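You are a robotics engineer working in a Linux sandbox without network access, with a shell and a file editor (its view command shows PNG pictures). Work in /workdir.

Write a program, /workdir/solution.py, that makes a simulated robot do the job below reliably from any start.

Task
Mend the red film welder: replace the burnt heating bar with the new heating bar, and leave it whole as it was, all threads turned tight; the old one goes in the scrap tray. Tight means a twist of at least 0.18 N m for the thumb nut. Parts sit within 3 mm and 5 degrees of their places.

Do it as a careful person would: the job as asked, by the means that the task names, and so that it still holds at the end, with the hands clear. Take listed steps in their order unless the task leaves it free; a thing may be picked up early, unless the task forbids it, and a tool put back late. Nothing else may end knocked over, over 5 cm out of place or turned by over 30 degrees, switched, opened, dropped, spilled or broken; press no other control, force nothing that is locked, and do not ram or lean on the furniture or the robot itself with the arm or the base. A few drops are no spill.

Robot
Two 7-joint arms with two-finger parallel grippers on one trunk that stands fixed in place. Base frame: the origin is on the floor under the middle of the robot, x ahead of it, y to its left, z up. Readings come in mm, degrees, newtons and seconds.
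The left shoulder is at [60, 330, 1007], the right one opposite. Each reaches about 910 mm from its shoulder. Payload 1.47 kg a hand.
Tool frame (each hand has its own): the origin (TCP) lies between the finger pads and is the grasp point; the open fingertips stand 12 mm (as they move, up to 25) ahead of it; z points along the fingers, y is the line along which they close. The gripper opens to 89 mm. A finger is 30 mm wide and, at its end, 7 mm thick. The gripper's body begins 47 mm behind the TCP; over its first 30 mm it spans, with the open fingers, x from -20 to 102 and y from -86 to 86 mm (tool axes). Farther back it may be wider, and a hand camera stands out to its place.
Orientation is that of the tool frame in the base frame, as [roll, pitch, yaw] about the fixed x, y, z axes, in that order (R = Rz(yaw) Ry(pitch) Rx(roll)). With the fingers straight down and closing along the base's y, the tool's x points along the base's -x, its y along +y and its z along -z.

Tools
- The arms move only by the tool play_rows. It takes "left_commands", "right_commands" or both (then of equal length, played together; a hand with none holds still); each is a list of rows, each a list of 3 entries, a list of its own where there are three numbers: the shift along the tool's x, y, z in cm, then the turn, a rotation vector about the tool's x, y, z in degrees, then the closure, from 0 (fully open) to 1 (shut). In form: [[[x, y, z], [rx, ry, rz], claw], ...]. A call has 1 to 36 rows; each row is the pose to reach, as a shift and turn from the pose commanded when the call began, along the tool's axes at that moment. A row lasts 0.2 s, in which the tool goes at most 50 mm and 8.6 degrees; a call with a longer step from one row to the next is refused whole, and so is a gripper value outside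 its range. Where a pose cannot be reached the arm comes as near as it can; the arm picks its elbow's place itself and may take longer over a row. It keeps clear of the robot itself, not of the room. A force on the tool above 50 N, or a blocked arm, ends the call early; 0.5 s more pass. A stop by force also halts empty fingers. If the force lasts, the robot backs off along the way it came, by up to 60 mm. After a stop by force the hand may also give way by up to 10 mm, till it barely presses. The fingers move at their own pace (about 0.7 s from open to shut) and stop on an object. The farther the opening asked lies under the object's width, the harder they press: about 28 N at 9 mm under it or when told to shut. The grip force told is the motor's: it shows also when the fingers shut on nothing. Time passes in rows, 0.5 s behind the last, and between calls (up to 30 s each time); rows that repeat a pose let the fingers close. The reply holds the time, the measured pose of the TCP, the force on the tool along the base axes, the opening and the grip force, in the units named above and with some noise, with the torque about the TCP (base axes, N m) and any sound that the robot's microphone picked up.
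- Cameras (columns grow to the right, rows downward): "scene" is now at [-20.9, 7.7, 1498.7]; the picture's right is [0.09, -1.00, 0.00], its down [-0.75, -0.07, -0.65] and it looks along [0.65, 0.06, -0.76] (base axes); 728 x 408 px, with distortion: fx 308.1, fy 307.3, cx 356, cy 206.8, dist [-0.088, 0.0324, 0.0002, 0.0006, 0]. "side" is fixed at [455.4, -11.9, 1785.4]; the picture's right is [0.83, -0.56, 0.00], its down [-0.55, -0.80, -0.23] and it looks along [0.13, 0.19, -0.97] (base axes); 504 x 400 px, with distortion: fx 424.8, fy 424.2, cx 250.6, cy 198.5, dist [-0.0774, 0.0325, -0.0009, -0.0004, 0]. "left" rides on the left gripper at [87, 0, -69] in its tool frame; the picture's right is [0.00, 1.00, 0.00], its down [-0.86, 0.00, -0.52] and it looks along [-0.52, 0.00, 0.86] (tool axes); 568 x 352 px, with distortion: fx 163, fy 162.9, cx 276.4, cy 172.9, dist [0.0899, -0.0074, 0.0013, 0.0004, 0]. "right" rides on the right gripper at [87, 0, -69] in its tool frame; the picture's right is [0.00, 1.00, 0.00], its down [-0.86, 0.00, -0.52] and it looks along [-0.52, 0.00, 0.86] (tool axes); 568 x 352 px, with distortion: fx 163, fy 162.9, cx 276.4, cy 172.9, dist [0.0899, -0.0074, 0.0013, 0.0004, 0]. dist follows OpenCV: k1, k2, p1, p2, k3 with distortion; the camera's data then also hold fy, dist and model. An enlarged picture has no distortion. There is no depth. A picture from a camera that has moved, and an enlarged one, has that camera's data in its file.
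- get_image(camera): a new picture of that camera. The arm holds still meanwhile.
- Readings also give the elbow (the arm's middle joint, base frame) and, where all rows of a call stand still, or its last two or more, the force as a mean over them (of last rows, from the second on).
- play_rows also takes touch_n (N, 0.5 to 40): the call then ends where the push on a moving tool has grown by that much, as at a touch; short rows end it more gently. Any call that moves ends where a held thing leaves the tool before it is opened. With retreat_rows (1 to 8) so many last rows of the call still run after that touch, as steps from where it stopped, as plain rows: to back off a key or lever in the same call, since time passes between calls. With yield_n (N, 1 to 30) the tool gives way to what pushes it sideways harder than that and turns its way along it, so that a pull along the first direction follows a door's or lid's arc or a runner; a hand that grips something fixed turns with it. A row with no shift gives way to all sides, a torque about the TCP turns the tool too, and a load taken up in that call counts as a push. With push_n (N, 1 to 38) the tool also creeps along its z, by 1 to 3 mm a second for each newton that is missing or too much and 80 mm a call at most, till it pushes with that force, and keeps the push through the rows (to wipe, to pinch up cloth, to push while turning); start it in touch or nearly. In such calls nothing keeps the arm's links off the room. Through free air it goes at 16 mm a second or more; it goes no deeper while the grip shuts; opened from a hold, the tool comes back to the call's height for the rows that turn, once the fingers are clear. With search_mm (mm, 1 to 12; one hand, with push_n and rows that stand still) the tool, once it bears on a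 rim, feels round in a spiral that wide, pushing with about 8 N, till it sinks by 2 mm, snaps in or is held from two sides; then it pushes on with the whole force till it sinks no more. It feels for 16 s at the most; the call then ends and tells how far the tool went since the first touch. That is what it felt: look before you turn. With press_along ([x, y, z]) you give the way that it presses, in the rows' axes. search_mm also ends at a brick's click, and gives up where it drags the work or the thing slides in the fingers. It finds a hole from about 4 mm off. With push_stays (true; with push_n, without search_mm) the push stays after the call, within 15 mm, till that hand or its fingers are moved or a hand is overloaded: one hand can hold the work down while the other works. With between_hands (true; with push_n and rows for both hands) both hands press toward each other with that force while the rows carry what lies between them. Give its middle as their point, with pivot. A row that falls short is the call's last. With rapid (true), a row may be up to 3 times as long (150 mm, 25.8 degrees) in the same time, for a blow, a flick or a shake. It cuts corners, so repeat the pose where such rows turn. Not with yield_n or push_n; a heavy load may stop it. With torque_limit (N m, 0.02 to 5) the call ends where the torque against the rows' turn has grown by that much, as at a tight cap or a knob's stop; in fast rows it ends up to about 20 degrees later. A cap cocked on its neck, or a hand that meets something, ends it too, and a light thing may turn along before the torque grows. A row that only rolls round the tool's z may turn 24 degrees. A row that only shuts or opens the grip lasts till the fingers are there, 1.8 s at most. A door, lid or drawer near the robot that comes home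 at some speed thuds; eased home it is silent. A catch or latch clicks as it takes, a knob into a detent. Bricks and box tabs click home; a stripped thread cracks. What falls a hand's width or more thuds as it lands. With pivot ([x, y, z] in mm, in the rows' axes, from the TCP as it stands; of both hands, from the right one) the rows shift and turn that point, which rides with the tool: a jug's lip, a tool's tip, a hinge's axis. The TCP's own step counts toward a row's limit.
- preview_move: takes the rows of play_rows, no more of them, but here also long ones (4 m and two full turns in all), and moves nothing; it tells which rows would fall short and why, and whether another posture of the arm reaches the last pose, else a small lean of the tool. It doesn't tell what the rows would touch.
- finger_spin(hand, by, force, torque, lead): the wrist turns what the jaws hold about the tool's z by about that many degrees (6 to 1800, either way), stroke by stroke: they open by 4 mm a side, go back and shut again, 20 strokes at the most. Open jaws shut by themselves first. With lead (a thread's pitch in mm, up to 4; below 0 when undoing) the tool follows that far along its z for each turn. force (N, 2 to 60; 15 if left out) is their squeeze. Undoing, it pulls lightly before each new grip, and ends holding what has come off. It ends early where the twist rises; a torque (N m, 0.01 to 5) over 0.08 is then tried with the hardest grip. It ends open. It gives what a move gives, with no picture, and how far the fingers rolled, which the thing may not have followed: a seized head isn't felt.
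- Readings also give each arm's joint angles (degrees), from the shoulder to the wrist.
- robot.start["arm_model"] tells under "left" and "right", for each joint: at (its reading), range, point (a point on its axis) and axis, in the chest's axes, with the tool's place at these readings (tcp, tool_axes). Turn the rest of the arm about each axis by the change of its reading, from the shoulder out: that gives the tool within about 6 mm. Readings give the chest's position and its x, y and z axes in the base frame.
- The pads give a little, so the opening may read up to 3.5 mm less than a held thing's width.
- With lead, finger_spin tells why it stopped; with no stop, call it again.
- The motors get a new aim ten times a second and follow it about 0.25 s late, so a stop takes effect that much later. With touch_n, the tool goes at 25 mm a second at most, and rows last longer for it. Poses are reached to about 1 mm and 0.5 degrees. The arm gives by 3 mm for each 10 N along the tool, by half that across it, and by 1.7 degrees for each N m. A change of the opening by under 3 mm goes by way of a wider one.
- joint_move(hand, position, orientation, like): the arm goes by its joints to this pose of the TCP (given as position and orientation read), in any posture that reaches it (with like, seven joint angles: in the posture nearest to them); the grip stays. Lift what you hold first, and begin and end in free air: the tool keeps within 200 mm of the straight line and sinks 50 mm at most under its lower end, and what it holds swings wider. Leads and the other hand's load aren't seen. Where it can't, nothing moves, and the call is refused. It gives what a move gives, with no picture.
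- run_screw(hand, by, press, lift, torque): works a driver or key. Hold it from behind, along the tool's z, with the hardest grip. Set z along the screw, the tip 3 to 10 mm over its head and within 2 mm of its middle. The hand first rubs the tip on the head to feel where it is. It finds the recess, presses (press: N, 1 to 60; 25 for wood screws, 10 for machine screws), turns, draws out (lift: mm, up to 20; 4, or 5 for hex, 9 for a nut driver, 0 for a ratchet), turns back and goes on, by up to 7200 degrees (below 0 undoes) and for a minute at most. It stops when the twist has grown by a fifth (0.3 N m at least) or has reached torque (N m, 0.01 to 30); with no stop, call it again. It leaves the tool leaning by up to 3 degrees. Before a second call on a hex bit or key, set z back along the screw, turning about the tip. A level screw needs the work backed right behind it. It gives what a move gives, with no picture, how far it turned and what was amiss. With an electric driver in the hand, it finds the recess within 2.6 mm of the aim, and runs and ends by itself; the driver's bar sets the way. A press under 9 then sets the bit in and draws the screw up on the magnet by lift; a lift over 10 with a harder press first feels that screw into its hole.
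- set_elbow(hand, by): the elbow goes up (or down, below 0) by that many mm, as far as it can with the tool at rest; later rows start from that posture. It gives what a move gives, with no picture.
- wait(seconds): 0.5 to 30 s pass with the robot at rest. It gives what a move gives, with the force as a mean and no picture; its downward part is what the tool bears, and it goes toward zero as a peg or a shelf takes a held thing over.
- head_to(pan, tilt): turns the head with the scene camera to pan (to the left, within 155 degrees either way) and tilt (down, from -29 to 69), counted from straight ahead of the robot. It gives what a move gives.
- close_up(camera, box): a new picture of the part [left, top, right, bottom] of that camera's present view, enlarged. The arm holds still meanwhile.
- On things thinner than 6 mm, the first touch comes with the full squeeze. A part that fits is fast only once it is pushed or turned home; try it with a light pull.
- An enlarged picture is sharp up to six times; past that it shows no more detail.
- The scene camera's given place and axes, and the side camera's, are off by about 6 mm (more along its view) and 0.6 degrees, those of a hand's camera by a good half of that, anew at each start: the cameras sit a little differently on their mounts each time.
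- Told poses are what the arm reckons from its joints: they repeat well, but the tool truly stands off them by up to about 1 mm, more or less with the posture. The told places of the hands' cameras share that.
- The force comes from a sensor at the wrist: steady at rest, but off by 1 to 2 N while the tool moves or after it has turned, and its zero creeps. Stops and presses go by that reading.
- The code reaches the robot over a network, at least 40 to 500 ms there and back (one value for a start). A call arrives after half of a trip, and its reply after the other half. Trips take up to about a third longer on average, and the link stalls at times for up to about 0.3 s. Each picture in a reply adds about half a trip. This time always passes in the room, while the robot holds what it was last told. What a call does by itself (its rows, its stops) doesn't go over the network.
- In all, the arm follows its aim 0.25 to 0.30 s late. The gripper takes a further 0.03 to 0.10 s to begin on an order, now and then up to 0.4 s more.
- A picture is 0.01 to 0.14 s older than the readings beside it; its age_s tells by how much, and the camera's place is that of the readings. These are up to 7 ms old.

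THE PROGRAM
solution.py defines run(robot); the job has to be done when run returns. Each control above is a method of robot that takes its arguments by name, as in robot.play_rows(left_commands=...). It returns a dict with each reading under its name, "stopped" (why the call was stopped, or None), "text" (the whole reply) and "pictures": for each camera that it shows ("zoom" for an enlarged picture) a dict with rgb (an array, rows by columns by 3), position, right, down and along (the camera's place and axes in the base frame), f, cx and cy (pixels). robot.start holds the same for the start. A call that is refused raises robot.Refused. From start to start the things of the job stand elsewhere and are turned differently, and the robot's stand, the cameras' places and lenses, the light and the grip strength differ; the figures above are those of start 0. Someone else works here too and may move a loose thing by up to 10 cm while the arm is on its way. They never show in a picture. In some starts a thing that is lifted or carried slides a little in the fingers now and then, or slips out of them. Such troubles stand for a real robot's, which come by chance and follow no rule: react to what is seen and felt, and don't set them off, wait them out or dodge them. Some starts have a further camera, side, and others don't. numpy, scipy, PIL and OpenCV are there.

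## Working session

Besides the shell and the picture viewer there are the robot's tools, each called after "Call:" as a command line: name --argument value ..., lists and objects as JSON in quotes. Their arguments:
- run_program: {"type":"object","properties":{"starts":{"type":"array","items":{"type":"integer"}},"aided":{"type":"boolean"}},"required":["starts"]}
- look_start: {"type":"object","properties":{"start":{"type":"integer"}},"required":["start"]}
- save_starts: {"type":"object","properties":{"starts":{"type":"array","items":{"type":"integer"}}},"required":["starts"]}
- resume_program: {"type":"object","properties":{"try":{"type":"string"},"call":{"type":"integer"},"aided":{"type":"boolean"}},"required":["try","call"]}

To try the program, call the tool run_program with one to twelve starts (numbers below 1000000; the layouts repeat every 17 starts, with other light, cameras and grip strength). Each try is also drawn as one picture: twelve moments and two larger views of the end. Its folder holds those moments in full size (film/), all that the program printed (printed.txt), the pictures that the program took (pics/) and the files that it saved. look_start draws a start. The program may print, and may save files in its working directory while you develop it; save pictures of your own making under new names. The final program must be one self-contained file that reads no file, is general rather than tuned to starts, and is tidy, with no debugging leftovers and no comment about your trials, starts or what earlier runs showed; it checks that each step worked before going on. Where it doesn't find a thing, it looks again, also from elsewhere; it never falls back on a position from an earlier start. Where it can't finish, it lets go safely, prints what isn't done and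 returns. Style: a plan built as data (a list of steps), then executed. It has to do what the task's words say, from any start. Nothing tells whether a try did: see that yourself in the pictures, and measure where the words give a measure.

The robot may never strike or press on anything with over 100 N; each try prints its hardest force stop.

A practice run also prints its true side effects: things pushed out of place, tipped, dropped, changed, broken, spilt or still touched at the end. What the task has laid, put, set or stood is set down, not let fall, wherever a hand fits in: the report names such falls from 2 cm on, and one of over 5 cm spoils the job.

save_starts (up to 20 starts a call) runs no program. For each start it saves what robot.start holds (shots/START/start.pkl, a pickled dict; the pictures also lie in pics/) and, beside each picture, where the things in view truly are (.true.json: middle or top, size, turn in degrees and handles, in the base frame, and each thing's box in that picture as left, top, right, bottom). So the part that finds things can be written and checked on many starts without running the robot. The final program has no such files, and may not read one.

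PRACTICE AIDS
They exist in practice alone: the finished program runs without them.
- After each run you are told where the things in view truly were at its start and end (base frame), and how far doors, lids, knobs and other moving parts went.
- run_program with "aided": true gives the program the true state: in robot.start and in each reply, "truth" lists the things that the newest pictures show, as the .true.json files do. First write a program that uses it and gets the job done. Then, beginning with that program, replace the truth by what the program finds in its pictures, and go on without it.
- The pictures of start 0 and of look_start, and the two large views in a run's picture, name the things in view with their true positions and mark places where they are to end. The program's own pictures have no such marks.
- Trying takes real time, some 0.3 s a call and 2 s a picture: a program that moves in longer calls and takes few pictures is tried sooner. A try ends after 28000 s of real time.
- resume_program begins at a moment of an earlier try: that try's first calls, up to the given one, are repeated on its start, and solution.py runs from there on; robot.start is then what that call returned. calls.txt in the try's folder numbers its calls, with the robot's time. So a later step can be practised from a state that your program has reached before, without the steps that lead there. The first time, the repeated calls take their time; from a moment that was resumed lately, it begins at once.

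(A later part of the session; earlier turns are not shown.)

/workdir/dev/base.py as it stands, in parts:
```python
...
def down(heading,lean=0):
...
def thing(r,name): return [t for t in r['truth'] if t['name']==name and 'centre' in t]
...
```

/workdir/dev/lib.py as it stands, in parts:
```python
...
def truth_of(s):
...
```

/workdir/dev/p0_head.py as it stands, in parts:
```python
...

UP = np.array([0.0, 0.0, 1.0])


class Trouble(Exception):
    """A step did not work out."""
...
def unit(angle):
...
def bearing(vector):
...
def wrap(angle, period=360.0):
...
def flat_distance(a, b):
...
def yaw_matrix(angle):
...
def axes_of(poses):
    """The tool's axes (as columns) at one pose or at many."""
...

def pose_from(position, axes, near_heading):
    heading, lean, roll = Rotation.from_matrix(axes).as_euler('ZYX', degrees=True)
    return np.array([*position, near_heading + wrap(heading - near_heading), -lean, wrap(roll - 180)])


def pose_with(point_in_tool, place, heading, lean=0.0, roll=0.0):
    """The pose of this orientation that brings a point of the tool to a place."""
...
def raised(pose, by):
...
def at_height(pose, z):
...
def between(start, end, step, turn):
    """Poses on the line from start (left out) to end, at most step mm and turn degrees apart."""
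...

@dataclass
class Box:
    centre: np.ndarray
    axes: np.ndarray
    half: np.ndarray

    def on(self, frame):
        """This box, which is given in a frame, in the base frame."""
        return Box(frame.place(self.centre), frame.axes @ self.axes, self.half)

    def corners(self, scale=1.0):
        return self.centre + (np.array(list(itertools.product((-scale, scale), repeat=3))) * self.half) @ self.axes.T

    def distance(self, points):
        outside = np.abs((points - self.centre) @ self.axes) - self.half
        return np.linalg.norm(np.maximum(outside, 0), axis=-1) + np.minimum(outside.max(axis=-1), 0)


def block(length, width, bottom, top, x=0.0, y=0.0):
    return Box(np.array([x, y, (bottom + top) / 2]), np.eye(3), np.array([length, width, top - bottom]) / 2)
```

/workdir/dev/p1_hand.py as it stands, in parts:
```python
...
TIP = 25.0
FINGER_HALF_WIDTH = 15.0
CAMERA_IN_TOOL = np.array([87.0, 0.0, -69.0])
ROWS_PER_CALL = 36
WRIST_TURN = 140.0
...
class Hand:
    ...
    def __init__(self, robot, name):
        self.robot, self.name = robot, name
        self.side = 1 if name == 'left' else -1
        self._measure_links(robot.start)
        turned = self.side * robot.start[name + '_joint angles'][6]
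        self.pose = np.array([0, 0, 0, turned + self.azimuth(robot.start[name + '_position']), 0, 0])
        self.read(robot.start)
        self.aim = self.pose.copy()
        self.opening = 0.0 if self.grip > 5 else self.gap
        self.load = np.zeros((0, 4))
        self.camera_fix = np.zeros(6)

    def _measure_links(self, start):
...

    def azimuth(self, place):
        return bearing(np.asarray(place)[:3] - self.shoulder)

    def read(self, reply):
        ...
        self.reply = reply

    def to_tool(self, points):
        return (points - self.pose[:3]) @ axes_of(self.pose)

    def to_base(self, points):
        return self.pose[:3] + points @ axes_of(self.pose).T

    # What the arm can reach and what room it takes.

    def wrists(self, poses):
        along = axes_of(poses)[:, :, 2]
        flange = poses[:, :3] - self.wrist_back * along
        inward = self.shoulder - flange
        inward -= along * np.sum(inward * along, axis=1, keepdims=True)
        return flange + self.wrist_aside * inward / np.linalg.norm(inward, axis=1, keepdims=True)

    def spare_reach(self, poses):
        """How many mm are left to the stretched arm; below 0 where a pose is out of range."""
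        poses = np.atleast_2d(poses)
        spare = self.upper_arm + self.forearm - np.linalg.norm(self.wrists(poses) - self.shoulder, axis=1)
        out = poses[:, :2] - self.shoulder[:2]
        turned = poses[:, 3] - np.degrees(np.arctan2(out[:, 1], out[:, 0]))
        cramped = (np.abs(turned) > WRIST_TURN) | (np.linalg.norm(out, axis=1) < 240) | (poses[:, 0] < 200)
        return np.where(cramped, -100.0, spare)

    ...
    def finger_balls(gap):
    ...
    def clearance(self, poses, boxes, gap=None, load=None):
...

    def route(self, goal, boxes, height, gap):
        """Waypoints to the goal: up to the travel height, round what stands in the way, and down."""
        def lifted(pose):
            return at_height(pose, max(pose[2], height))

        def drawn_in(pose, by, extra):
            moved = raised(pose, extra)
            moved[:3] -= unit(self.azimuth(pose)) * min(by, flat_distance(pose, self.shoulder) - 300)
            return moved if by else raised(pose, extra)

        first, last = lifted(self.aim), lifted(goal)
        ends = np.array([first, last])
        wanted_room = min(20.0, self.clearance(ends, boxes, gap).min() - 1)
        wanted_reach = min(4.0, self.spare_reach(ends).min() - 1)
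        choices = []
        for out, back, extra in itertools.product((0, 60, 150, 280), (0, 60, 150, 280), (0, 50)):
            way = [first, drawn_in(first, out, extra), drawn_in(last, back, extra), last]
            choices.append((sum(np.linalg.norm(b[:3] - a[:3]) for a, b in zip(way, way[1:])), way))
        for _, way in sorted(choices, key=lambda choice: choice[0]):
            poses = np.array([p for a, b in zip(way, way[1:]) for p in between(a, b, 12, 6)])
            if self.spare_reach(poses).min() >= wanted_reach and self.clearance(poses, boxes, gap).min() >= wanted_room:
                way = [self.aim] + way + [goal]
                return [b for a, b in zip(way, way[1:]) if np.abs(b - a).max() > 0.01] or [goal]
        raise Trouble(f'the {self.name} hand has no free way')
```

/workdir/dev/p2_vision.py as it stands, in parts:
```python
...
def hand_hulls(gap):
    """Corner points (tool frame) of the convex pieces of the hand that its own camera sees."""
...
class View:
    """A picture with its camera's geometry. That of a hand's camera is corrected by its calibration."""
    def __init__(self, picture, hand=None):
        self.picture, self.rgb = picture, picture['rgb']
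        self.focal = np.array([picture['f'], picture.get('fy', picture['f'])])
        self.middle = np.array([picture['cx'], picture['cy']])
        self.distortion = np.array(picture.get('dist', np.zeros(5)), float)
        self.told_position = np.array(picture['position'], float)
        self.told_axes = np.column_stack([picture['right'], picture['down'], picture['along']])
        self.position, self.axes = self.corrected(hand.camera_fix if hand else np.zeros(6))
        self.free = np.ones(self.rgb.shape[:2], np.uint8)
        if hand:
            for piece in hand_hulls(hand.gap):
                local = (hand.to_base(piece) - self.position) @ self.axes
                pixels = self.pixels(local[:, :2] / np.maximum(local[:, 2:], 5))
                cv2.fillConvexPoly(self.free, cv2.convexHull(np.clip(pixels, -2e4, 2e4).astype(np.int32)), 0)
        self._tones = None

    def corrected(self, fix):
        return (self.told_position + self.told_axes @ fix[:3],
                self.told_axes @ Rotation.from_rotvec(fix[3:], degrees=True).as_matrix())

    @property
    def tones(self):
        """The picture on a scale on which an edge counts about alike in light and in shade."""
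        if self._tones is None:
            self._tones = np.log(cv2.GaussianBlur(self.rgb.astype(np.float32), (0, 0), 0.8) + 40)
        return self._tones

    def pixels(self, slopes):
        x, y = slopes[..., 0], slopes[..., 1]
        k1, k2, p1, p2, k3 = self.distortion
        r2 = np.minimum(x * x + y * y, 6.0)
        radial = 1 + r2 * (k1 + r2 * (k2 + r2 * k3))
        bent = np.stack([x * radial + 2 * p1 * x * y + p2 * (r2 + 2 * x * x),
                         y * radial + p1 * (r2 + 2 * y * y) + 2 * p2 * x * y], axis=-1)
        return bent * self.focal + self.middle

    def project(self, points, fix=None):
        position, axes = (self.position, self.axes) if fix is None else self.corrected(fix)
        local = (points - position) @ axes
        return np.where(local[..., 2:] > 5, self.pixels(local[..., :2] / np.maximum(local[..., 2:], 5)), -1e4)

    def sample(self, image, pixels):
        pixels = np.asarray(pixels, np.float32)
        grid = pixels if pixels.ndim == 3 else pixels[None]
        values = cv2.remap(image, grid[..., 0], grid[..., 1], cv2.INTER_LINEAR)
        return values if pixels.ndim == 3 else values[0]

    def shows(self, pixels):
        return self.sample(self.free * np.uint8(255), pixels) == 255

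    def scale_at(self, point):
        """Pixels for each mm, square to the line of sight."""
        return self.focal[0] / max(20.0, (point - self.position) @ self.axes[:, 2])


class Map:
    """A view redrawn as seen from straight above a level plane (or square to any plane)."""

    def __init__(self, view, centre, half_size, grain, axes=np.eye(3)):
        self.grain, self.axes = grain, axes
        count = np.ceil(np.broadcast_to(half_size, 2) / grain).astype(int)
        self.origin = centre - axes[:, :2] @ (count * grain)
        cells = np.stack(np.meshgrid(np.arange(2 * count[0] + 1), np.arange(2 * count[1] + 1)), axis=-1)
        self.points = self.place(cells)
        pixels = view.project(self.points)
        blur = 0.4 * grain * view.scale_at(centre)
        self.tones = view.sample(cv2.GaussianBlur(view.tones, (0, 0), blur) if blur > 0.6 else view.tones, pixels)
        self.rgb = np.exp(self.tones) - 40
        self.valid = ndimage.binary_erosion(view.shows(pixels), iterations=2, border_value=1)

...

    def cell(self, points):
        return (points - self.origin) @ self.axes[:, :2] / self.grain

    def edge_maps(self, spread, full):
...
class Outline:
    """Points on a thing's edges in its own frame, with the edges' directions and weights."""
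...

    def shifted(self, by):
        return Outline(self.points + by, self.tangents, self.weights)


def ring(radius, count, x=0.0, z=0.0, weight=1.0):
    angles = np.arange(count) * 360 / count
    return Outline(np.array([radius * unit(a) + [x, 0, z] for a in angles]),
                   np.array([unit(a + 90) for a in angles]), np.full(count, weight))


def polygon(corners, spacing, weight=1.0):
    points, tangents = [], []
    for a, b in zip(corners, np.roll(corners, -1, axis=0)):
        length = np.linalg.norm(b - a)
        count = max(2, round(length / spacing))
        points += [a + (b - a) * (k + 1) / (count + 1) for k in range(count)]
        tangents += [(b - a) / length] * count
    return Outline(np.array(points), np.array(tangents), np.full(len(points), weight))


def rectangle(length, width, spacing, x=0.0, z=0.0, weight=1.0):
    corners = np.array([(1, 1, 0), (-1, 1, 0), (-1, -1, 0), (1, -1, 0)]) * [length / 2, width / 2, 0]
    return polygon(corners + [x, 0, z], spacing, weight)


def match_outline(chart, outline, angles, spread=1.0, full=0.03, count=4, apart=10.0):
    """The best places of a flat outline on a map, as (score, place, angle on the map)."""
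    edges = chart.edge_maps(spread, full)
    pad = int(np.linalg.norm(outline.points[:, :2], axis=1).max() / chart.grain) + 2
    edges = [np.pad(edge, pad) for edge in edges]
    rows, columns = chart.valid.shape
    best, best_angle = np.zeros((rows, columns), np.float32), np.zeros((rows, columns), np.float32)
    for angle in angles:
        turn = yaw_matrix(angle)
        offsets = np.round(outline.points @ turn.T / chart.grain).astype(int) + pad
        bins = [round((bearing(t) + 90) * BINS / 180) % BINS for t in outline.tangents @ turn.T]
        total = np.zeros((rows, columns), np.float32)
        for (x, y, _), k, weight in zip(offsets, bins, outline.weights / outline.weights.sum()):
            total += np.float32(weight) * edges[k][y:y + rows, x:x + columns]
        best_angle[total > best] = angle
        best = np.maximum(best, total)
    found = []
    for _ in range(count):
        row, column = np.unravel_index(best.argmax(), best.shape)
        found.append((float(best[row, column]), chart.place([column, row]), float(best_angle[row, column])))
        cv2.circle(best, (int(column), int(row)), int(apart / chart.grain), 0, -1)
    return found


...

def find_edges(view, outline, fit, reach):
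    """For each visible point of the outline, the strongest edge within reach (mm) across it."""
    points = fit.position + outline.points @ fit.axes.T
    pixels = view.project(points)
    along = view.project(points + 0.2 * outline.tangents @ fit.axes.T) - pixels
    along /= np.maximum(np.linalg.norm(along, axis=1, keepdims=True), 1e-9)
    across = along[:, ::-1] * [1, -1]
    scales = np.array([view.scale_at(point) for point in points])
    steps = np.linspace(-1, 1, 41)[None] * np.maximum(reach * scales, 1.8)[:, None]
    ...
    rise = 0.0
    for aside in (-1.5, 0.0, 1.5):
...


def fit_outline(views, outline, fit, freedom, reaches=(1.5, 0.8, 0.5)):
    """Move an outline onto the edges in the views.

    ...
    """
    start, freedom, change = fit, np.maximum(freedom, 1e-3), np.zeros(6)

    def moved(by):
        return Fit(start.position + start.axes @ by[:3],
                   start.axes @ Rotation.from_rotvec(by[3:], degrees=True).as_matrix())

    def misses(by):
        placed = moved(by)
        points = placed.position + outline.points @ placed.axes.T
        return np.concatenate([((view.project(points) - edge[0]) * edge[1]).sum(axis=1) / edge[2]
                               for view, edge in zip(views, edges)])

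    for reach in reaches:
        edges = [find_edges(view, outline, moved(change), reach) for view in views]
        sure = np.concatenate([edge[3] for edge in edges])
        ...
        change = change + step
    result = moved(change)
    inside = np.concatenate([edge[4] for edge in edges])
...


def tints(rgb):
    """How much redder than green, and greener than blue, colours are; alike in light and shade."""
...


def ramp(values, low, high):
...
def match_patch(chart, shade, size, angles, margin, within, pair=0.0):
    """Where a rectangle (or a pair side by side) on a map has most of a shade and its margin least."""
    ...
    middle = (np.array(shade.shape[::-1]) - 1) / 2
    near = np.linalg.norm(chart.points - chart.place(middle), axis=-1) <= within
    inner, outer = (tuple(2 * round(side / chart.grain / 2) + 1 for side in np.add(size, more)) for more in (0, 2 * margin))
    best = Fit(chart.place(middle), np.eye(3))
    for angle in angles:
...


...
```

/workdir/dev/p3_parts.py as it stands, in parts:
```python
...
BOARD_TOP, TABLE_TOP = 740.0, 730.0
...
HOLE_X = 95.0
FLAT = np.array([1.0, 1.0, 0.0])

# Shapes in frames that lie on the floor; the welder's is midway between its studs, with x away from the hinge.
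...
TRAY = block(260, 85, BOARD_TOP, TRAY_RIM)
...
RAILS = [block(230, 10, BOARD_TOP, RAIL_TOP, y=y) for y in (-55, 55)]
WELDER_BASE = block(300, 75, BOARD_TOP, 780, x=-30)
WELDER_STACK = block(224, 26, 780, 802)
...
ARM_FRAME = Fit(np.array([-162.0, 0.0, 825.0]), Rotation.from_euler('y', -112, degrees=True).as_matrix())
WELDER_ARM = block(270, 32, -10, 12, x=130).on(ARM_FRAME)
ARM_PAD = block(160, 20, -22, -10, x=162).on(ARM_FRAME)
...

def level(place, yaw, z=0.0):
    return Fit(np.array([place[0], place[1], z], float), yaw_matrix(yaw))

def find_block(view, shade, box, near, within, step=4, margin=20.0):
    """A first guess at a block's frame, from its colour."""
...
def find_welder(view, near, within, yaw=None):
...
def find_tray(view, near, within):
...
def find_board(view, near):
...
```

View /workdir/v/a.png

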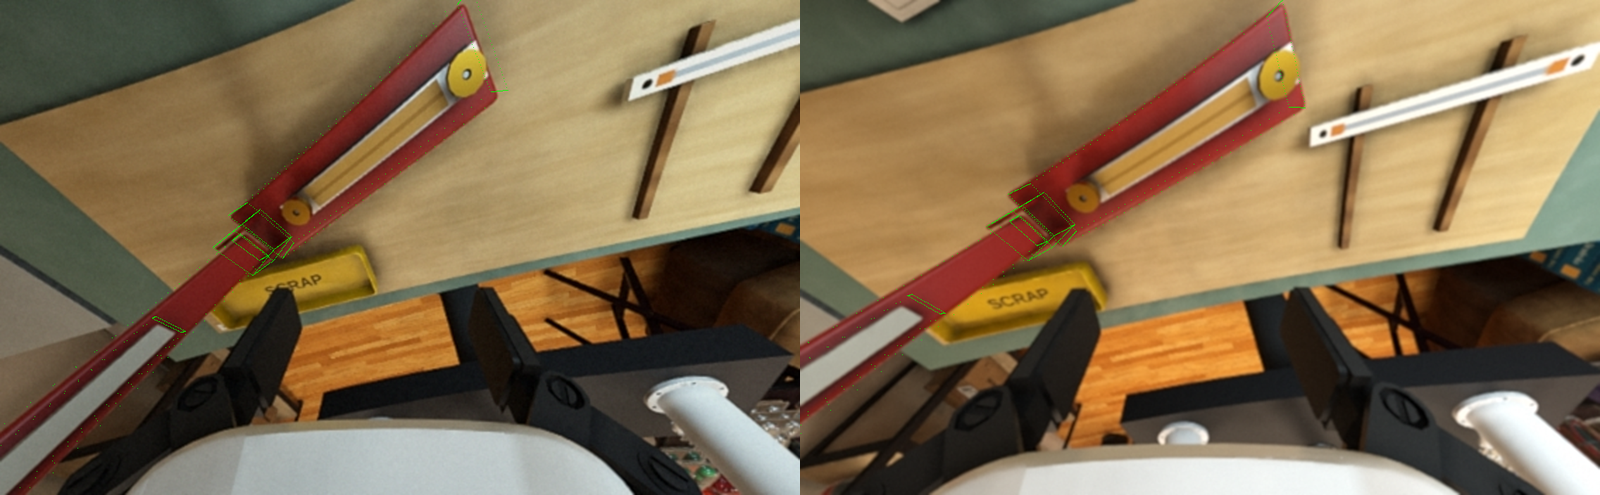

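```bash
cd /workdir && python3 - <<'E'
s=open('dev/p0_head.py').read()
s=s.replace('''UP = np.array([0.0, 0.0, 1.0])
''','''UP = np.array([0.0, 0.0, 1.0])
FLAT = np.array([1.0, 1.0, 0.0])
''')
s=s.replace('''def pose_from(position, axes, near_heading):
    heading, lean, roll = Rotation.from_matrix(axes).as_euler('ZYX', degrees=True)
    return np.array([*position, near_heading + wrap(heading - near_heading), -lean, wrap(roll - 180)])
''','''def pose_from(position, axes, near_heading):
    """The pose for a position and axes, or the poses for many."""
    heading, lean, roll = Rotation.from_matrix(axes).as_euler('ZYX', degrees=True).T
    angles = np.stack([near_heading + wrap(heading - near_heading), -lean, wrap(roll - 180)], axis=-1)
    return np.concatenate([position, angles], axis=-1)
''')
s=s.replace('''@dataclass
class Box:''','''@dataclass
class Fit:
    """Where a thing is, and how well the picture agreed (support) on how much of it (seen)."""
    position: np.ndarray
    axes: np.ndarray
    support: float = 0.0
    seen: float = 0.0

    @property
    def yaw(self):
        return bearing(self.axes[:, 0])

    @property
    def tilt(self):
        return math.degrees(math.acos(min(1.0, abs(self.axes[2, 2]))))

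    def place(self, points):
        return self.position + np.asarray(points, float) @ self.axes.T

    def local(self, points):
        return (points - self.position) @ self.axes

    def moved(self, by):
        """Shifted along (mm) and turned about (degrees) its own axes."""
        return Fit(self.place(by[:3]), self.axes @ Rotation.from_rotvec(by[3:], degrees=True).as_matrix())

    def on(self, frame):
        return Fit(frame.place(self.position), frame.axes @ self.axes)

    def within(self, frame):
        return Fit(frame.local(self.position), frame.axes.T @ self.axes)


def level(place, yaw, z=0.0):
    return Fit(np.array([place[0], place[1], z], float), yaw_matrix(yaw))


def frame_of(pose):
    return Fit(pose[:3], axes_of(pose))


@dataclass
class Box:''')
s=s.replace('''    def corners(self''','''    @property
    def top(self):
        return self.centre[2] + np.abs(self.axes[2]) @ self.half

    def corners(self''')
open('dev/p0_head.py','w').write(s)

s=open('dev/p2_vision.py').read()
a=s.index('@dataclass\nclass Fit');b=s.index('def find_edges')
s=s[:a]+s[b:]
s=s.replace('''    start, freedom, change = fit, np.maximum(freedom, 1e-3), np.zeros(6)

    def moved(by):
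        return Fit(start.position + start.axes @ by[:3],
                   start.axes @ Rotation.from_rotvec(by[3:], degrees=True).as_matrix())

    def misses(by):
        placed = moved(by)
        points = placed.position + outline.points @ placed.axes.T
''','''    freedom, change = np.maximum(freedom, 1e-3), np.zeros(6)

    def misses(by):
        points = fit.moved(by).place(outline.points)
''').replace("outline, moved(change), reach","outline, fit.moved(change), reach").replace("result = moved(change)","result = fit.moved(change)")
s=s.replace("points = fit.position + outline.points @ fit.axes.T","points = fit.place(outline.points)")
s=s.replace('''            for piece in hand_hulls(hand.gap):
                local = (hand.to_base(piece) - self.position) @ self.axes
                pixels = self.pixels(local[:, :2] / np.maximum(local[:, 2:], 5))
                cv2.fillConvexPoly(self.free, cv2.convexHull(np.clip(pixels, -2e4, 2e4).astype(np.int32)), 0)
        self._tones = None
''','''            for piece in hand_hulls(hand.gap):
                self.hide(hand.frame.place(piece))
        self._tones = None

    def hide(self, corners):
        """Leave out what lies behind a convex thing."""
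        local = (corners - self.position) @ self.axes
        pixels = self.pixels(local[:, :2] / np.maximum(local[:, 2:], 5))
        cv2.fillConvexPoly(self.free, cv2.convexHull(np.clip(pixels, -2e4, 2e4).astype(np.int32)), 0)

    def box_round(self, points):
        """The part of the picture that holds the points, for a close-up."""
        size = np.array(self.rgb.shape[1::-1])
        pixels = np.clip(self.project(points), 0, size)
        low, high = pixels.min(axis=0), pixels.max(axis=0)
        half = size / 2 * np.clip(((high - low + 4) / size).max(), 1 / 6, 1)
        middle = np.clip((low + high) / 2, half, size - half)
        return [int(value) for value in np.round([*(middle - half), *(middle + half)])]
''')
s=s.replace("def match_outline(chart, outline, angles, spread=1.0, full=0.03, count=4, apart=10.0):\n    \"\"\"The best places of a flat outline on a map, as (score, place, angle on the map).\"\"\"",
 "def match_outline(chart, outline, angles, within, spread, full, count, apart):\n    \"\"\"The best places of a flat outline within so many mm of a map's middle.\"\"\"")
s=s.replace('''    found = []
    for _ in range(count):''','''    best *= chart.near(within)
    found = []
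    for _ in range(count):''')
s=s.replace("found.append((float(best[row, column]), chart.place([column, row]), float(best_angle[row, column])))",
 "found.append(Fit(chart.place([column, row]), chart.axes @ yaw_matrix(best_angle[row, column]), best[row, column]))")
s=s.replace('''    def cell(self, points):
        return (points - self.origin) @ self.axes[:, :2] / self.grain
''','''    def near(self, within):
        return np.linalg.norm(self.points - self.centre, axis=-1) <= within
''').replace("self.grain, self.axes = grain, axes","self.centre, self.grain, self.axes = centre, grain, axes")
s=s.replace("near = np.linalg.norm(chart.points - chart.place(middle), axis=-1) <= within","near = chart.near(within)").replace("Fit(chart.place(middle), np.eye(3))","Fit(chart.centre, np.eye(3))")
s=s.replace('''def polygon(corners, spacing, weight=1.0):
    points, tangents = [], []
    for a, b in zip(corners, np.roll(corners, -1, axis=0)):''','''def polyline(corners, spacing, weight=1.0):
    corners = np.array([(x, y, 0.0) for x, y in corners])
    points, tangents = [], []
    for a, b in zip(corners, corners[1:]):''')
a=s.index('def rectangle(');b=s.index('def match_outline')
s=s[:a]+'''def rectangle(length, width, spacing, weight=1.0):
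    return polyline(np.array([(1, 1), (-1, 1), (-1, -1), (1, -1), (1, 1)]) * [length / 2, width / 2], spacing, weight)


'''+s[b:]
s=s.replace('''def ring(radius, count, x=0.0, z=0.0, weight=1.0):''','''def ring(radius, count, weight=1.0):''').replace("radius * unit(a) + [x, 0, z] for","radius * unit(a) for")
s=s.replace('''    def shifted(self, by):
        return Outline(self.points + by, self.tangents, self.weights)
''','''    @property
    def radius(self):
        return np.linalg.norm(self.points, axis=1).max()

    def on(self, frame):
        return Outline(frame.place(self.points), self.tangents @ frame.axes.T, self.weights)
''').replace("pad = int(np.linalg.norm(outline.points[:, :2], axis=1).max() / chart.grain) + 2","pad = int(outline.radius / chart.grain) + 2")
s=s.replace('''def tints(rgb):''','''@dataclass
class Mark:
    """A small round feature with the edges near it, by which a thing is located closely."""
    outline: Outline
    radius: float
    turns: tuple = (0,)

    def find(self, view, guess, within):
        grain = max(0.3, within / 50, 0.8 / view.scale_at(guess.position))
        chart = Map(view, guess.position, within + self.outline.radius + 2, grain, guess.axes)
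        fits = [fit_outline([view], self.outline, place.moved([0, 0, 0, 0, 0, turn]), np.array([4, 4, 3, 0, 0, 10]))
                for place in match_outline(chart, self.outline, (0,), within, 1.3, 0.03, 3, 2) for turn in self.turns]
        return max(fits, key=lambda fit: fit.support * min(fit.seen, 0.7))

    def rim(self, place, more=0.0):
        return np.array([place + (self.radius + more) * unit(angle) for angle in range(0, 360, 60)])


def ray_miss(view, point, sighted, fix=None):
    """How far (mm, right and down in the picture) a point lies beside the line of sight to another."""
    return (view.project(point, fix) - view.project(sighted)) / view.scale_at(sighted)


def fit_sightings(sightings, guess, freedom):
    """Move a frame so that its points lie where they were seen; sightings are (point, view, place found)."""
    def misses(by):
        return np.concatenate([ray_miss(view, guess.moved(by).place(point), place) for point, view, place in sightings])

    scale = np.maximum(freedom, 1e-3)
    best = optimize.least_squares(lambda x: np.append(misses(x * scale) / 0.2, x), np.zeros(6)).x * scale
    return guess.moved(best), np.abs(misses(best)).max()


def tints(rgb):''')
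open('dev/p2_vision.py','w').write(s)

s=open('dev/p1_hand.py').read()
s=s.replace('''        self.load = np.zeros((0, 4))
        self.camera_fix = np.zeros(6)
''','''        self.rest = np.array([300.0, 480.0 * self.side, 1060.0, -90.0 * self.side, 0.0, 0.0])
        self.held, self.hold = None, None
        self.lens = robot.get_image(camera=name)['pictures'][name]
        self.eye = Fit(np.array(self.lens['position']), View(self.lens).axes).within(self.frame)
        self.camera_fix, self.calibrated = np.zeros(6), False
''')
s=s.replace('''    def azimuth(self, place):
        return bearing(np.asarray(place)[:3] - self.shoulder)
''','''    def azimuth(self, places):
        out = np.asarray(places)[..., :2] - self.shoulder[:2]
        return np.degrees(np.arctan2(out[..., 1], out[..., 0]))
''')
a=s.index('    def to_tool');b=s.index('    # What the arm can reach')
s=s[:a]+'''    @property
    def frame(self):
        return frame_of(self.pose)

    @property
    def load(self):
        return self.held.balls(self.hold) if self.held else NO_LOAD

    def poses_for(self, hold, fits):
        """The poses that bring a thing, which lies at hold in the tool's frame, to each of the fits."""
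        axes = np.array([fit.axes for fit in fits]) @ hold.axes.T
        positions = np.array([fit.position for fit in fits]) - axes @ hold.position
        return pose_from(positions, axes, self.azimuth(positions))

    # The hand's camera.

    def look(self, points=None):
        """A picture; with points, a close-up of them."""
        if points is None:
            return View(self.robot.get_image(camera=self.name)['pictures'][self.name], self)
        eye = self.eye.on(self.frame)
        whole = View({**self.lens, 'position': eye.position, **dict(zip(('right', 'down', 'along'), eye.axes.T))})
        return View(self.robot.close_up(camera=self.name, box=whole.box_round(points))['pictures']['zoom'], self)

    def sees(self, poses, points, gap):
        """At which of the poses the camera has all the points in view, past the fingers and their load."""
        rays = np.einsum('nmi,nij->nmj', points - poses[:, None, :3], axes_of(poses)) - self.eye.position
        x, y, depth = np.moveaxis(rays @ self.eye.axes, -1, 0)
        wide, high = self.lens['cx'] / self.lens['f'], self.lens['cy'] / self.lens['f']
        inside = (np.abs(x) < 0.7 * wide * depth) & (y > -0.8 * high * depth) & (y < min(0.8 * high, 0.72) * depth)
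        balls = np.vstack([self.finger_balls(gap), self.load])
        centres, lengths = balls[:, :3] - self.eye.position, np.linalg.norm(rays, axis=-1, keepdims=True)
        along = rays @ centres.T / lengths
        hidden = (along < lengths) & (np.sum(centres ** 2, axis=1) - along ** 2 < balls[:, 3] ** 2)
        return np.all(inside & ~hidden.any(axis=-1), axis=1)

'''+s[b:]
s=s.replace('''        out = poses[:, :2] - self.shoulder[:2]
        turned = poses[:, 3] - np.degrees(np.arctan2(out[:, 1], out[:, 0]))
        cramped = (np.abs(turned) > WRIST_TURN) | (np.linalg.norm(out, axis=1) < 240) | (poses[:, 0] < 200)
''','''        out = np.linalg.norm(poses[:, :2] - self.shoulder[:2], axis=1)
        cramped = (np.abs(poses[:, 3] - self.azimuth(poses)) > WRIST_TURN) | (out < 240) | (poses[:, 0] < 200)
''')
s=s.replace("CAMERA_IN_TOOL = np.array([87.0, 0.0, -69.0])\n","NO_LOAD = np.zeros((0, 4))\n")
a=s.index('    def route(')
s=s[:a]+'''    def route(self, goal, boxes, height, gap):
        """Waypoints to the goal: straight, or else up to the travel height, round what is in the way, and down."""
        def lifted(pose):
            return at_height(pose, max(pose[2], height))

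        def drawn_in(pose, by, extra):
            moved = raised(pose, extra)
            moved[:3] -= unit(self.azimuth(pose)) * np.clip(flat_distance(pose, self.shoulder) - 300, 0, by)
            return moved

        def free(way, room, reach):
            ends = np.array([way[0], way[-1]])
            poses = np.array([p for a, b in zip(way, way[1:]) for p in between(a, b, 12, 6)])
            return (self.spare_reach(poses).min() >= min(reach, self.spare_reach(ends).min() - 1)
                    and self.clearance(poses, boxes, gap).min() >= min(room, self.clearance(ends, boxes, gap).min() - 2))

        if free([self.aim, goal], 22, 4):
            return [goal]
        first, last = lifted(self.aim), lifted(goal)
        ways = [[first, drawn_in(first, out, extra), drawn_in(last, back, extra), last]
                for out, back, extra in itertools.product((0, 60, 150, 280), (0, 60, 150, 280), (0, 50))]
        ways.sort(key=lambda way: np.linalg.norm(np.diff(way, axis=0)[:, :3], axis=1).sum())
        for room, reach in ((22, 4), (8, 0)):
            for way in ways:
                if free(way, room, reach):
                    way = [self.aim] + way + [goal]
                    return [b for a, b in zip(way, way[1:]) if np.abs(b - a).max() > 0.01] or [goal]
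        raise Trouble(f'the {self.name} hand has no free way')
'''
open('dev/p1_hand.py','w').write(s)

s=open('dev/p3_parts.py').read()
s=s.replace("FLAT = np.array([1.0, 1.0, 0.0])\n","")
a=s.index('def level(');b=s.index('def find_block')
s=s[:a]+'''STUD_MARK = Mark(ring(3.0, 24), 3.0)
NUT_MARK = Mark(polyline([14 * unit(30 * k)[:2] for k in range(13)], 1.8) + ring(3.3, 24, 1.3), 14.0, (0, 10, 20))
BAR_MARK = Mark(ring(4.0, 24) + polyline([(-18, 9), (12, 9), (12, -9), (-18, -9)], 2.0), 7.0)
COVER_MARK = Mark(ring(4.0, 24) + polyline([(-18, 13), (17, 13), (17, -13), (-18, -13)], 2.5), 8.0)


@dataclass(eq=False)
class Part:
    """A loose part. Its frame lies in its top face; lies is 'welder', 'bench', 'hand' or 'tray'."""
    name: str
    size: tuple
    mark: Mark
    seat: np.ndarray
    lies: str = 'welder'
    fit: Fit = None

    @property
    def is_nut(self):
        return self.mark is NUT_MARK

    @property
    def holes(self):
        return [level((0, 0), 0)] if self.is_nut else [level((HOLE_X, 0), 0), level((-HOLE_X, 0), 180)]

    @property
    def outline(self):
        if self.is_nut:
            return self.mark.outline
        return sum((self.mark.outline.on(hole) for hole in self.holes), rectangle(*self.size[:2], 6.0))

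    @property
    def box(self):
        return block(*self.size[:2], -self.size[2], 0)

    @property
    def bottom(self):
        return self.box.on(self.fit).corners()[:, 2].min()

    def balls(self, fit):
        length, width, height = self.size
        centres = [(x, 0, -height / 2) for x in np.linspace(-1, 1, 1 if self.is_nut else 13) * (length - width) / 2]
        return np.column_stack([fit.place(centres), np.full(len(centres), width / 2 + 1)])

    def hold(self, turn, along, lean):
        """Where the part lies in the tool's frame when the fingertips take it just above its underside."""
        from_corner = FINGER_HALF_WIDTH - 0.3 * abs(lean)
        above = (1.8 if self.is_nut else 0.8) + from_corner * math.sin(math.radians(abs(lean)))
        pose = pose_with([-0.3 * lean, 0, TIP], np.array([along, 0, above - self.size[2]]), turn, lean)
        return level((0, 0), 0).within(frame_of(pose))

    def rolled(self, fit, roll):
        """The fit turned about the middle line of the part's underside."""
        return fit.moved([0, 0, -self.size[2], roll, 0, 0]).moved([0, 0, self.size[2], 0, 0, 0])


'''+s[b:]
s=s.replace("block(300, 75, BOARD_TOP, 780, x=-30)","block(300, 75, 747, 780, x=-30)").replace("block(270, 32, -10, 12, x=130)","block(270, 34, -10, 12, x=130)")
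s+='''

def search_part(view, part, near, within, tops):
    """Likely places of a part that lies flat with its top at one of some heights, the best first."""
    found = []
    for top in tops:
        centre = FLAT * near + UP * top
        grain = max(1.0 if part.is_nut else 1.6, 0.8 / view.scale_at(centre))
        chart = Map(view, centre, within + part.outline.radius, grain)
        angles = (0,) if part.is_nut else np.arange(0, 180, 2.5)
        for place in match_outline(chart, part.outline, angles, within, 1.2, 0.08, 4, 15):
            found.append(fit_outline([view], part.outline, place, np.array([4, 4, 1, 0, 0, 3]), (3.0, 1.5, 1.0)))
    return sorted(found, key=lambda fit: -fit.support * min(fit.seen + 0.3, 1))
'''
open('dev/p3_parts.py','w').write(s)
E
cat > dev/t_bar.py <<'E'
from dev.lib import *
load('p0_head','p1_hand','p2_vision','p3_parts')
bar=Part('new',(214,18,8),BAR_MARK,None)
cases=[]
for f in sorted(glob.glob('runs/008*/log.pkl')):
    log=pickle.load(open(f,'rb'));cases.append((f[5:16],View(log[0][1]),View(log[1][1]),{t['name']:t for t in log[0][2] if 'centre' in t}))
for s in range(0,34,3):
    d=pickle.load(open(f'shots/{s}/start.pkl','rb'));v=View(d['pictures']['scene']);cases.append((str(s),v,v,truth_of(s)))
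def blueness(view,chart):
    blue=chart.tones[...,2];return ramp(blue-np.median(blue[chart.valid]),0.15,0.4)
for n,v,z,T in cases:
    aim=v.position+v.axes[:,2]*(740-v.position[2])/v.axes[2,2]
    w0=find_welder(v,aim,700);w=find_welder(z,w0.position,60,w0.yaw);b=find_board(z,w.position);t=find_tray(z,b.position,400)
    for box in [x.on(w) for x in (WELDER_BASE,WELDER_ARM,WELDER_STACK,ARM_PAD)]+[TRAY.on(t)]: z.hide(box.corners(1.05))
    nb=T['new heating bar'];t0=time.time()
    r=search_part(z,bar,b.position,420,[758])
    print(n,'%.1f'%(time.time()-t0),*['| %.2f %.2f %s %.0f'%(f.support,f.seen,(f.position-nb['centre'])[:2].round(),wrap(f.yaw-nb['yaw'],180)) for f in r[:3]])
E
python3 dev/t_bar.py
```

```text
008_start0/ 6.5 | 0.88 0.90 [16. 13.] 1 | 0.80 0.89 [14. 29.] 1 | 0.77 0.95 [15. -2.] 1
008_start10 6.5 | 0.81 1.00 [ 3. -2.] 1 | 0.52 1.00 [-229.   42.] 2 | 0.47 1.00 [-229.   -7.] 2
008_start11 6.4 | 0.81 1.00 [-1.  6.] 1 | 0.76 1.00 [-1. 20.] 1 | 0.55 1.00 [-220.  -37.] 1
008_start2/ 6.5 | 0.82 1.00 [-5. -0.] 1 | 0.78 1.00 [-6. 15.] 1 | 0.52 1.00 [-28.   3.] 3
008_start4/ 6.2 | 0.82 0.82 [-11.   1.] -1 | 0.57 1.00 [-233.   20.] -1 | 0.57 1.00 [-232.   -1.] -1
008_start9/ 6.7 | 0.62 1.00 [-20. 276.] -0 | 0.61 1.00 [-16.   7.] 1 | 0.53 1.00 [-152.  162.] -0
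0 2.2 | 0.59 1.00 [-205.   -2.] 1 | 0.49 1.00 [106. -12.] 76 | 0.46 1.00 [121. -11.] 73
3 3.1 | 0.57 1.00 [-222.  275.] 1 | 0.54 1.00 [-217.   86.] 1 | 0.47 1.00 [-218.  212.] 2
6 2.9 | 0.56 1.00 [-227.   59.] -0 | 0.54 1.00 [-228.   24.] -0 | 0.46 1.00 [69. 12.] -84
9 1.8 | 0.57 1.00 [ 17. 313.] 0 | 0.53 1.00 [ 30. 326.] 0 | 0.50 1.00 [-15. 280.] -1
12 1.6 | 0.53 1.00 [-255.  171.] 3 | 0.50 1.00 [-255.  188.] 3 | 0.47 1.00 [-256.  206.] 2
15 2.6 | 0.44 1.00 [-274.   37.] -2 | 0.43 1.00 [-273.  -24.] -2 | 0.43 1.00 [-274.   22.] -2
18 2.3 | 0.51 1.00 [-259.  -33.] -2 | 0.44 1.00 [-262.   66.] -1 | 0.44 1.00 [-261.  137.] -2
21 3.3 | 0.71 1.00 [-273.   14.] -1 | 0.70 1.00 [-274.  145.] -0 | 0.66 1.00 [-273.   -5.] -1
24 2.7 | 0.65 1.00 [-224.  -11.] 2 | 0.64 1.00 [-224.    7.] 2 | 0.41 1.00 [97. 35.] -85
27 2.6 | 0.51 1.00 [161.  62.] 76 | 0.46 1.00 [-251.  -33.] 2 | 0.45 1.00 [ 1. -7.] -2
30 2.1 | 0.67 1.00 [-222.   64.] 0 | 0.65 1.00 [-222.  -27.] 0 | 0.53 1.00 [93. 15.] 85
33 2.7 | 0.70 1.00 [-233.    2.] 1 | 0.64 1.00 [-233.  138.] 1 | 0.60 1.00 [-233.   41.] 1
```

```bash
cd /workdir && python3 - <<'E'
s=open('dev/p3_parts.py').read()
a=s.index('def search_part(')
s=s[:a]+'''def search_part(view, part, near, within, top):
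    """Likely places of a part that lies flat with its top at this height, the best first."""
    centre = FLAT * near + UP * top
    chart = Map(view, centre, within + part.outline.radius, max(1.5, within / 160, 0.8 / view.scale_at(centre)))
    if not chart.valid.any():
        return []
    shade = ramp((chart.tones - np.median(chart.tones[chart.valid], axis=0)) @ part.contrast, 0.12, 0.35)
    angles = (0,) if part.is_nut else np.arange(0, 180, 3)
    places = [match_patch(chart, shade, part.size[:2], angles, 10, within)]
    if within < 200:
        places += match_outline(chart, part.outline, angles, within, 1.2, 0.08, 4, 12)
    fits = [fit_outline([view], part.outline, place, np.array([5, 5, 1, 0, 0, 3]), (5.0, 3.0, 1.5, 1.0)) for place in places]
    return sorted(fits, key=lambda fit: -fit.support * min(fit.seen + 0.3, 1))
'''
s=s.replace('''    mark: Mark
    seat''','''    mark: Mark
    contrast: tuple
    seat''')
open('dev/p3_parts.py','w').write(s)
E
sed -i 's/BAR_MARK,None)/BAR_MARK,(0,0,1),None)/; s/420,\[758\]/420,758/' dev/t_bar.py; python3 dev/t_bar.py
```

```text
008_start0/ 0.6 | 0.88 0.90 [16. 13.] 1
008_start10 0.5 | 0.83 1.00 [ 4. -3.] 1
008_start11 0.6 | 0.79 1.00 [-1.  6.] 1
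008_start2/ 0.5 | 0.83 1.00 [-5. -0.] 1
008_start4/ 0.6 | 0.48 1.00 [287. 108.] 81
008_start9/ 0.5 | 0.35 1.00 [4. 0.] -0
0 0.6 | 0.54 1.00 [345. 179.] -89
3 0.6 | 0.41 1.00 [-258.   26.] -1
6 0.5 | 0.39 1.00 [-278.  -54.] 0
9 0.4 | 0.32 1.00 [422. 502.] -47
12 0.4 | 0.45 1.00 [-238.  240.] 2
15 0.6 | 0.43 1.00 [-256.   26.] -2
18 0.5 | 0.38 1.00 [-244.   29.] -1
21 0.6 | 0.58 1.00 [347. 120.] 82
24 0.6 | 0.50 1.00 [ 98. 641.] -63
27 0.5 | 0.52 1.00 [-234.   55.] 2
30 0.4 | 0.32 1.00 [-4.  0.] -4
33 0.5 | 0.48 1.00 [251. 452.] -81
```

```bash
cd /workdir && python3 - <<'E'
s=open('dev/p3_parts.py').read()
a=s.index('    shade = ramp((chart.tones')
s=s[:a]+'''    shade = ramp((chart.tones - np.median(chart.tones[chart.valid], axis=0)) @ part.contrast, 0.12, 0.35)
    angles = (0,) if part.is_nut else np.arange(0, 180, 3)
    places = [match_patch(chart, shade, part.size[:2], angles, 10, within)]
    places += match_outline(chart, part.outline, angles, within, 1.2, 0.08, 6, 12)
    fits = [fit_outline([view], part.outline, place, np.array([5, 5, 1, 0, 0, 3]), (4.0, 2.0, 1.0)) for place in places]
    for fit in fits:
        face = chart.valid & (part.box.on(fit).distance(chart.points) < 0.5)
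        fit.support = (fit.support + 0.4 * shade[face].sum() / max(face.sum(), 1)) / 1.4 * min(fit.seen + 0.3, 1)
    return sorted(fits, key=lambda fit: -fit.support)
'''
s=s.replace("max(1.5, within / 160,","max(1.5, within / 180,")
open('dev/p3_parts.py','w').write(s)
s=open('dev/p2_vision.py').read()
s=s.replace('''    def box_round(''','''    def keep(self, corners):
        """Leave out all but a convex thing."""
        free, self.free = self.free, np.ones_like(self.free)
        self.hide(corners)
        self.free = free * (1 - self.free)

    def box_round(''')
open('dev/p2_vision.py','w').write(s)
E
sed -i 's/    nb=T/    z.keep(BOARD.on(b).corners(0.98)+UP*8);nb=T/' dev/t_bar.py; python3 dev/t_bar.py
```

```text
008_start0/ 3.7 | 0.83 0.89 [15. 29.] 1 | 0.82 0.95 [15. -2.] 1 | 0.71 0.94 [ 16. -22.] 1
008_start10 3.8 | 0.85 1.00 [ 4. -2.] 1 | 0.83 1.00 [ 3. -2.] 1 | 0.79 1.00 [  2. -17.] 1
008_start11 4.4 | 0.84 1.00 [-1.  6.] 1 | 0.79 1.00 [-1. 20.] 1 | 0.78 1.00 [-1. -7.] 1
008_start2/ 4.5 | 0.86 1.00 [-5. -0.] 1 | 0.86 1.00 [-5. -0.] 1 | 0.82 1.00 [ -7. -15.] 1
008_start4/ 4.3 | 0.86 0.82 [-11.   1.] -1 | 0.83 0.82 [-11.   1.] -1 | 0.82 0.80 [-11. -12.] -1
008_start9/ 3.7 | 0.55 1.00 [-28. -35.] 0 | 0.45 1.00 [-17.   7.] 1 | 0.44 1.00 [-7. 18.] 1
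0 3.3 | 0.57 0.90 [16. 14.] -1 | 0.57 0.90 [13. 14.] -2 | 0.41 1.00 [  1. -17.] -10
3 4.2 | 0.45 0.53 [   8. -110.] -2 | 0.33 1.00 [20. 13.] 71 | 0.32 1.00 [ -2. 117.] 87
6 3.9 | 0.53 1.00 [-8. -4.] 1 | 0.43 0.51 [  -9. -137.] -0 | 0.29 1.00 [-30.  -3.] 1
9 2.2 | 0.54 0.82 [360. 499.] -46 | 0.50 0.73 [367. 498.] -46 | 0.48 0.97 [346. 499.] -46
12 2.3 | 0.45 0.93 [ -96. -106.] -88 | 0.38 1.00 [ 13. -24.] 83 | 0.28 1.00 [-60. -44.] -89
15 3.1 | 0.46 1.00 [-64.  64.] 87 | 0.43 0.56 [85. 29.] 84 | 0.41 1.00 [-72.  64.] 87
18 2.8 | 0.55 1.00 [ 17. -21.] 68 | 0.50 0.61 [ 78. -48.] 76 | 0.47 1.00 [-54. -43.] -84
21 3.3 | 0.48 1.00 [-17. -41.] -88 | 0.47 0.91 [  4. -19.] -2 | 0.41 1.00 [12. -7.] 67
24 3.0 | 0.46 0.53 [ -1. -95.] 1 | 0.38 1.00 [ 4. 76.] 87 | 0.28 1.00 [ 6. 66.] 81
27 2.6 | 0.60 1.00 [ 1. -7.] -2 | 0.60 1.00 [2. 1.] -2 | 0.57 1.00 [ 1. -8.] 3
30 2.8 | 0.43 1.00 [-26. -17.] 0 | 0.40 1.00 [-26.  -2.] 0 | 0.32 0.52 [-190.  675.] -3
33 3.5 | 0.53 0.56 [77. 81.] 81 | 0.48 1.00 [-25.  -8.] 82 | 0.47 1.00 [-13. -10.] 82
```

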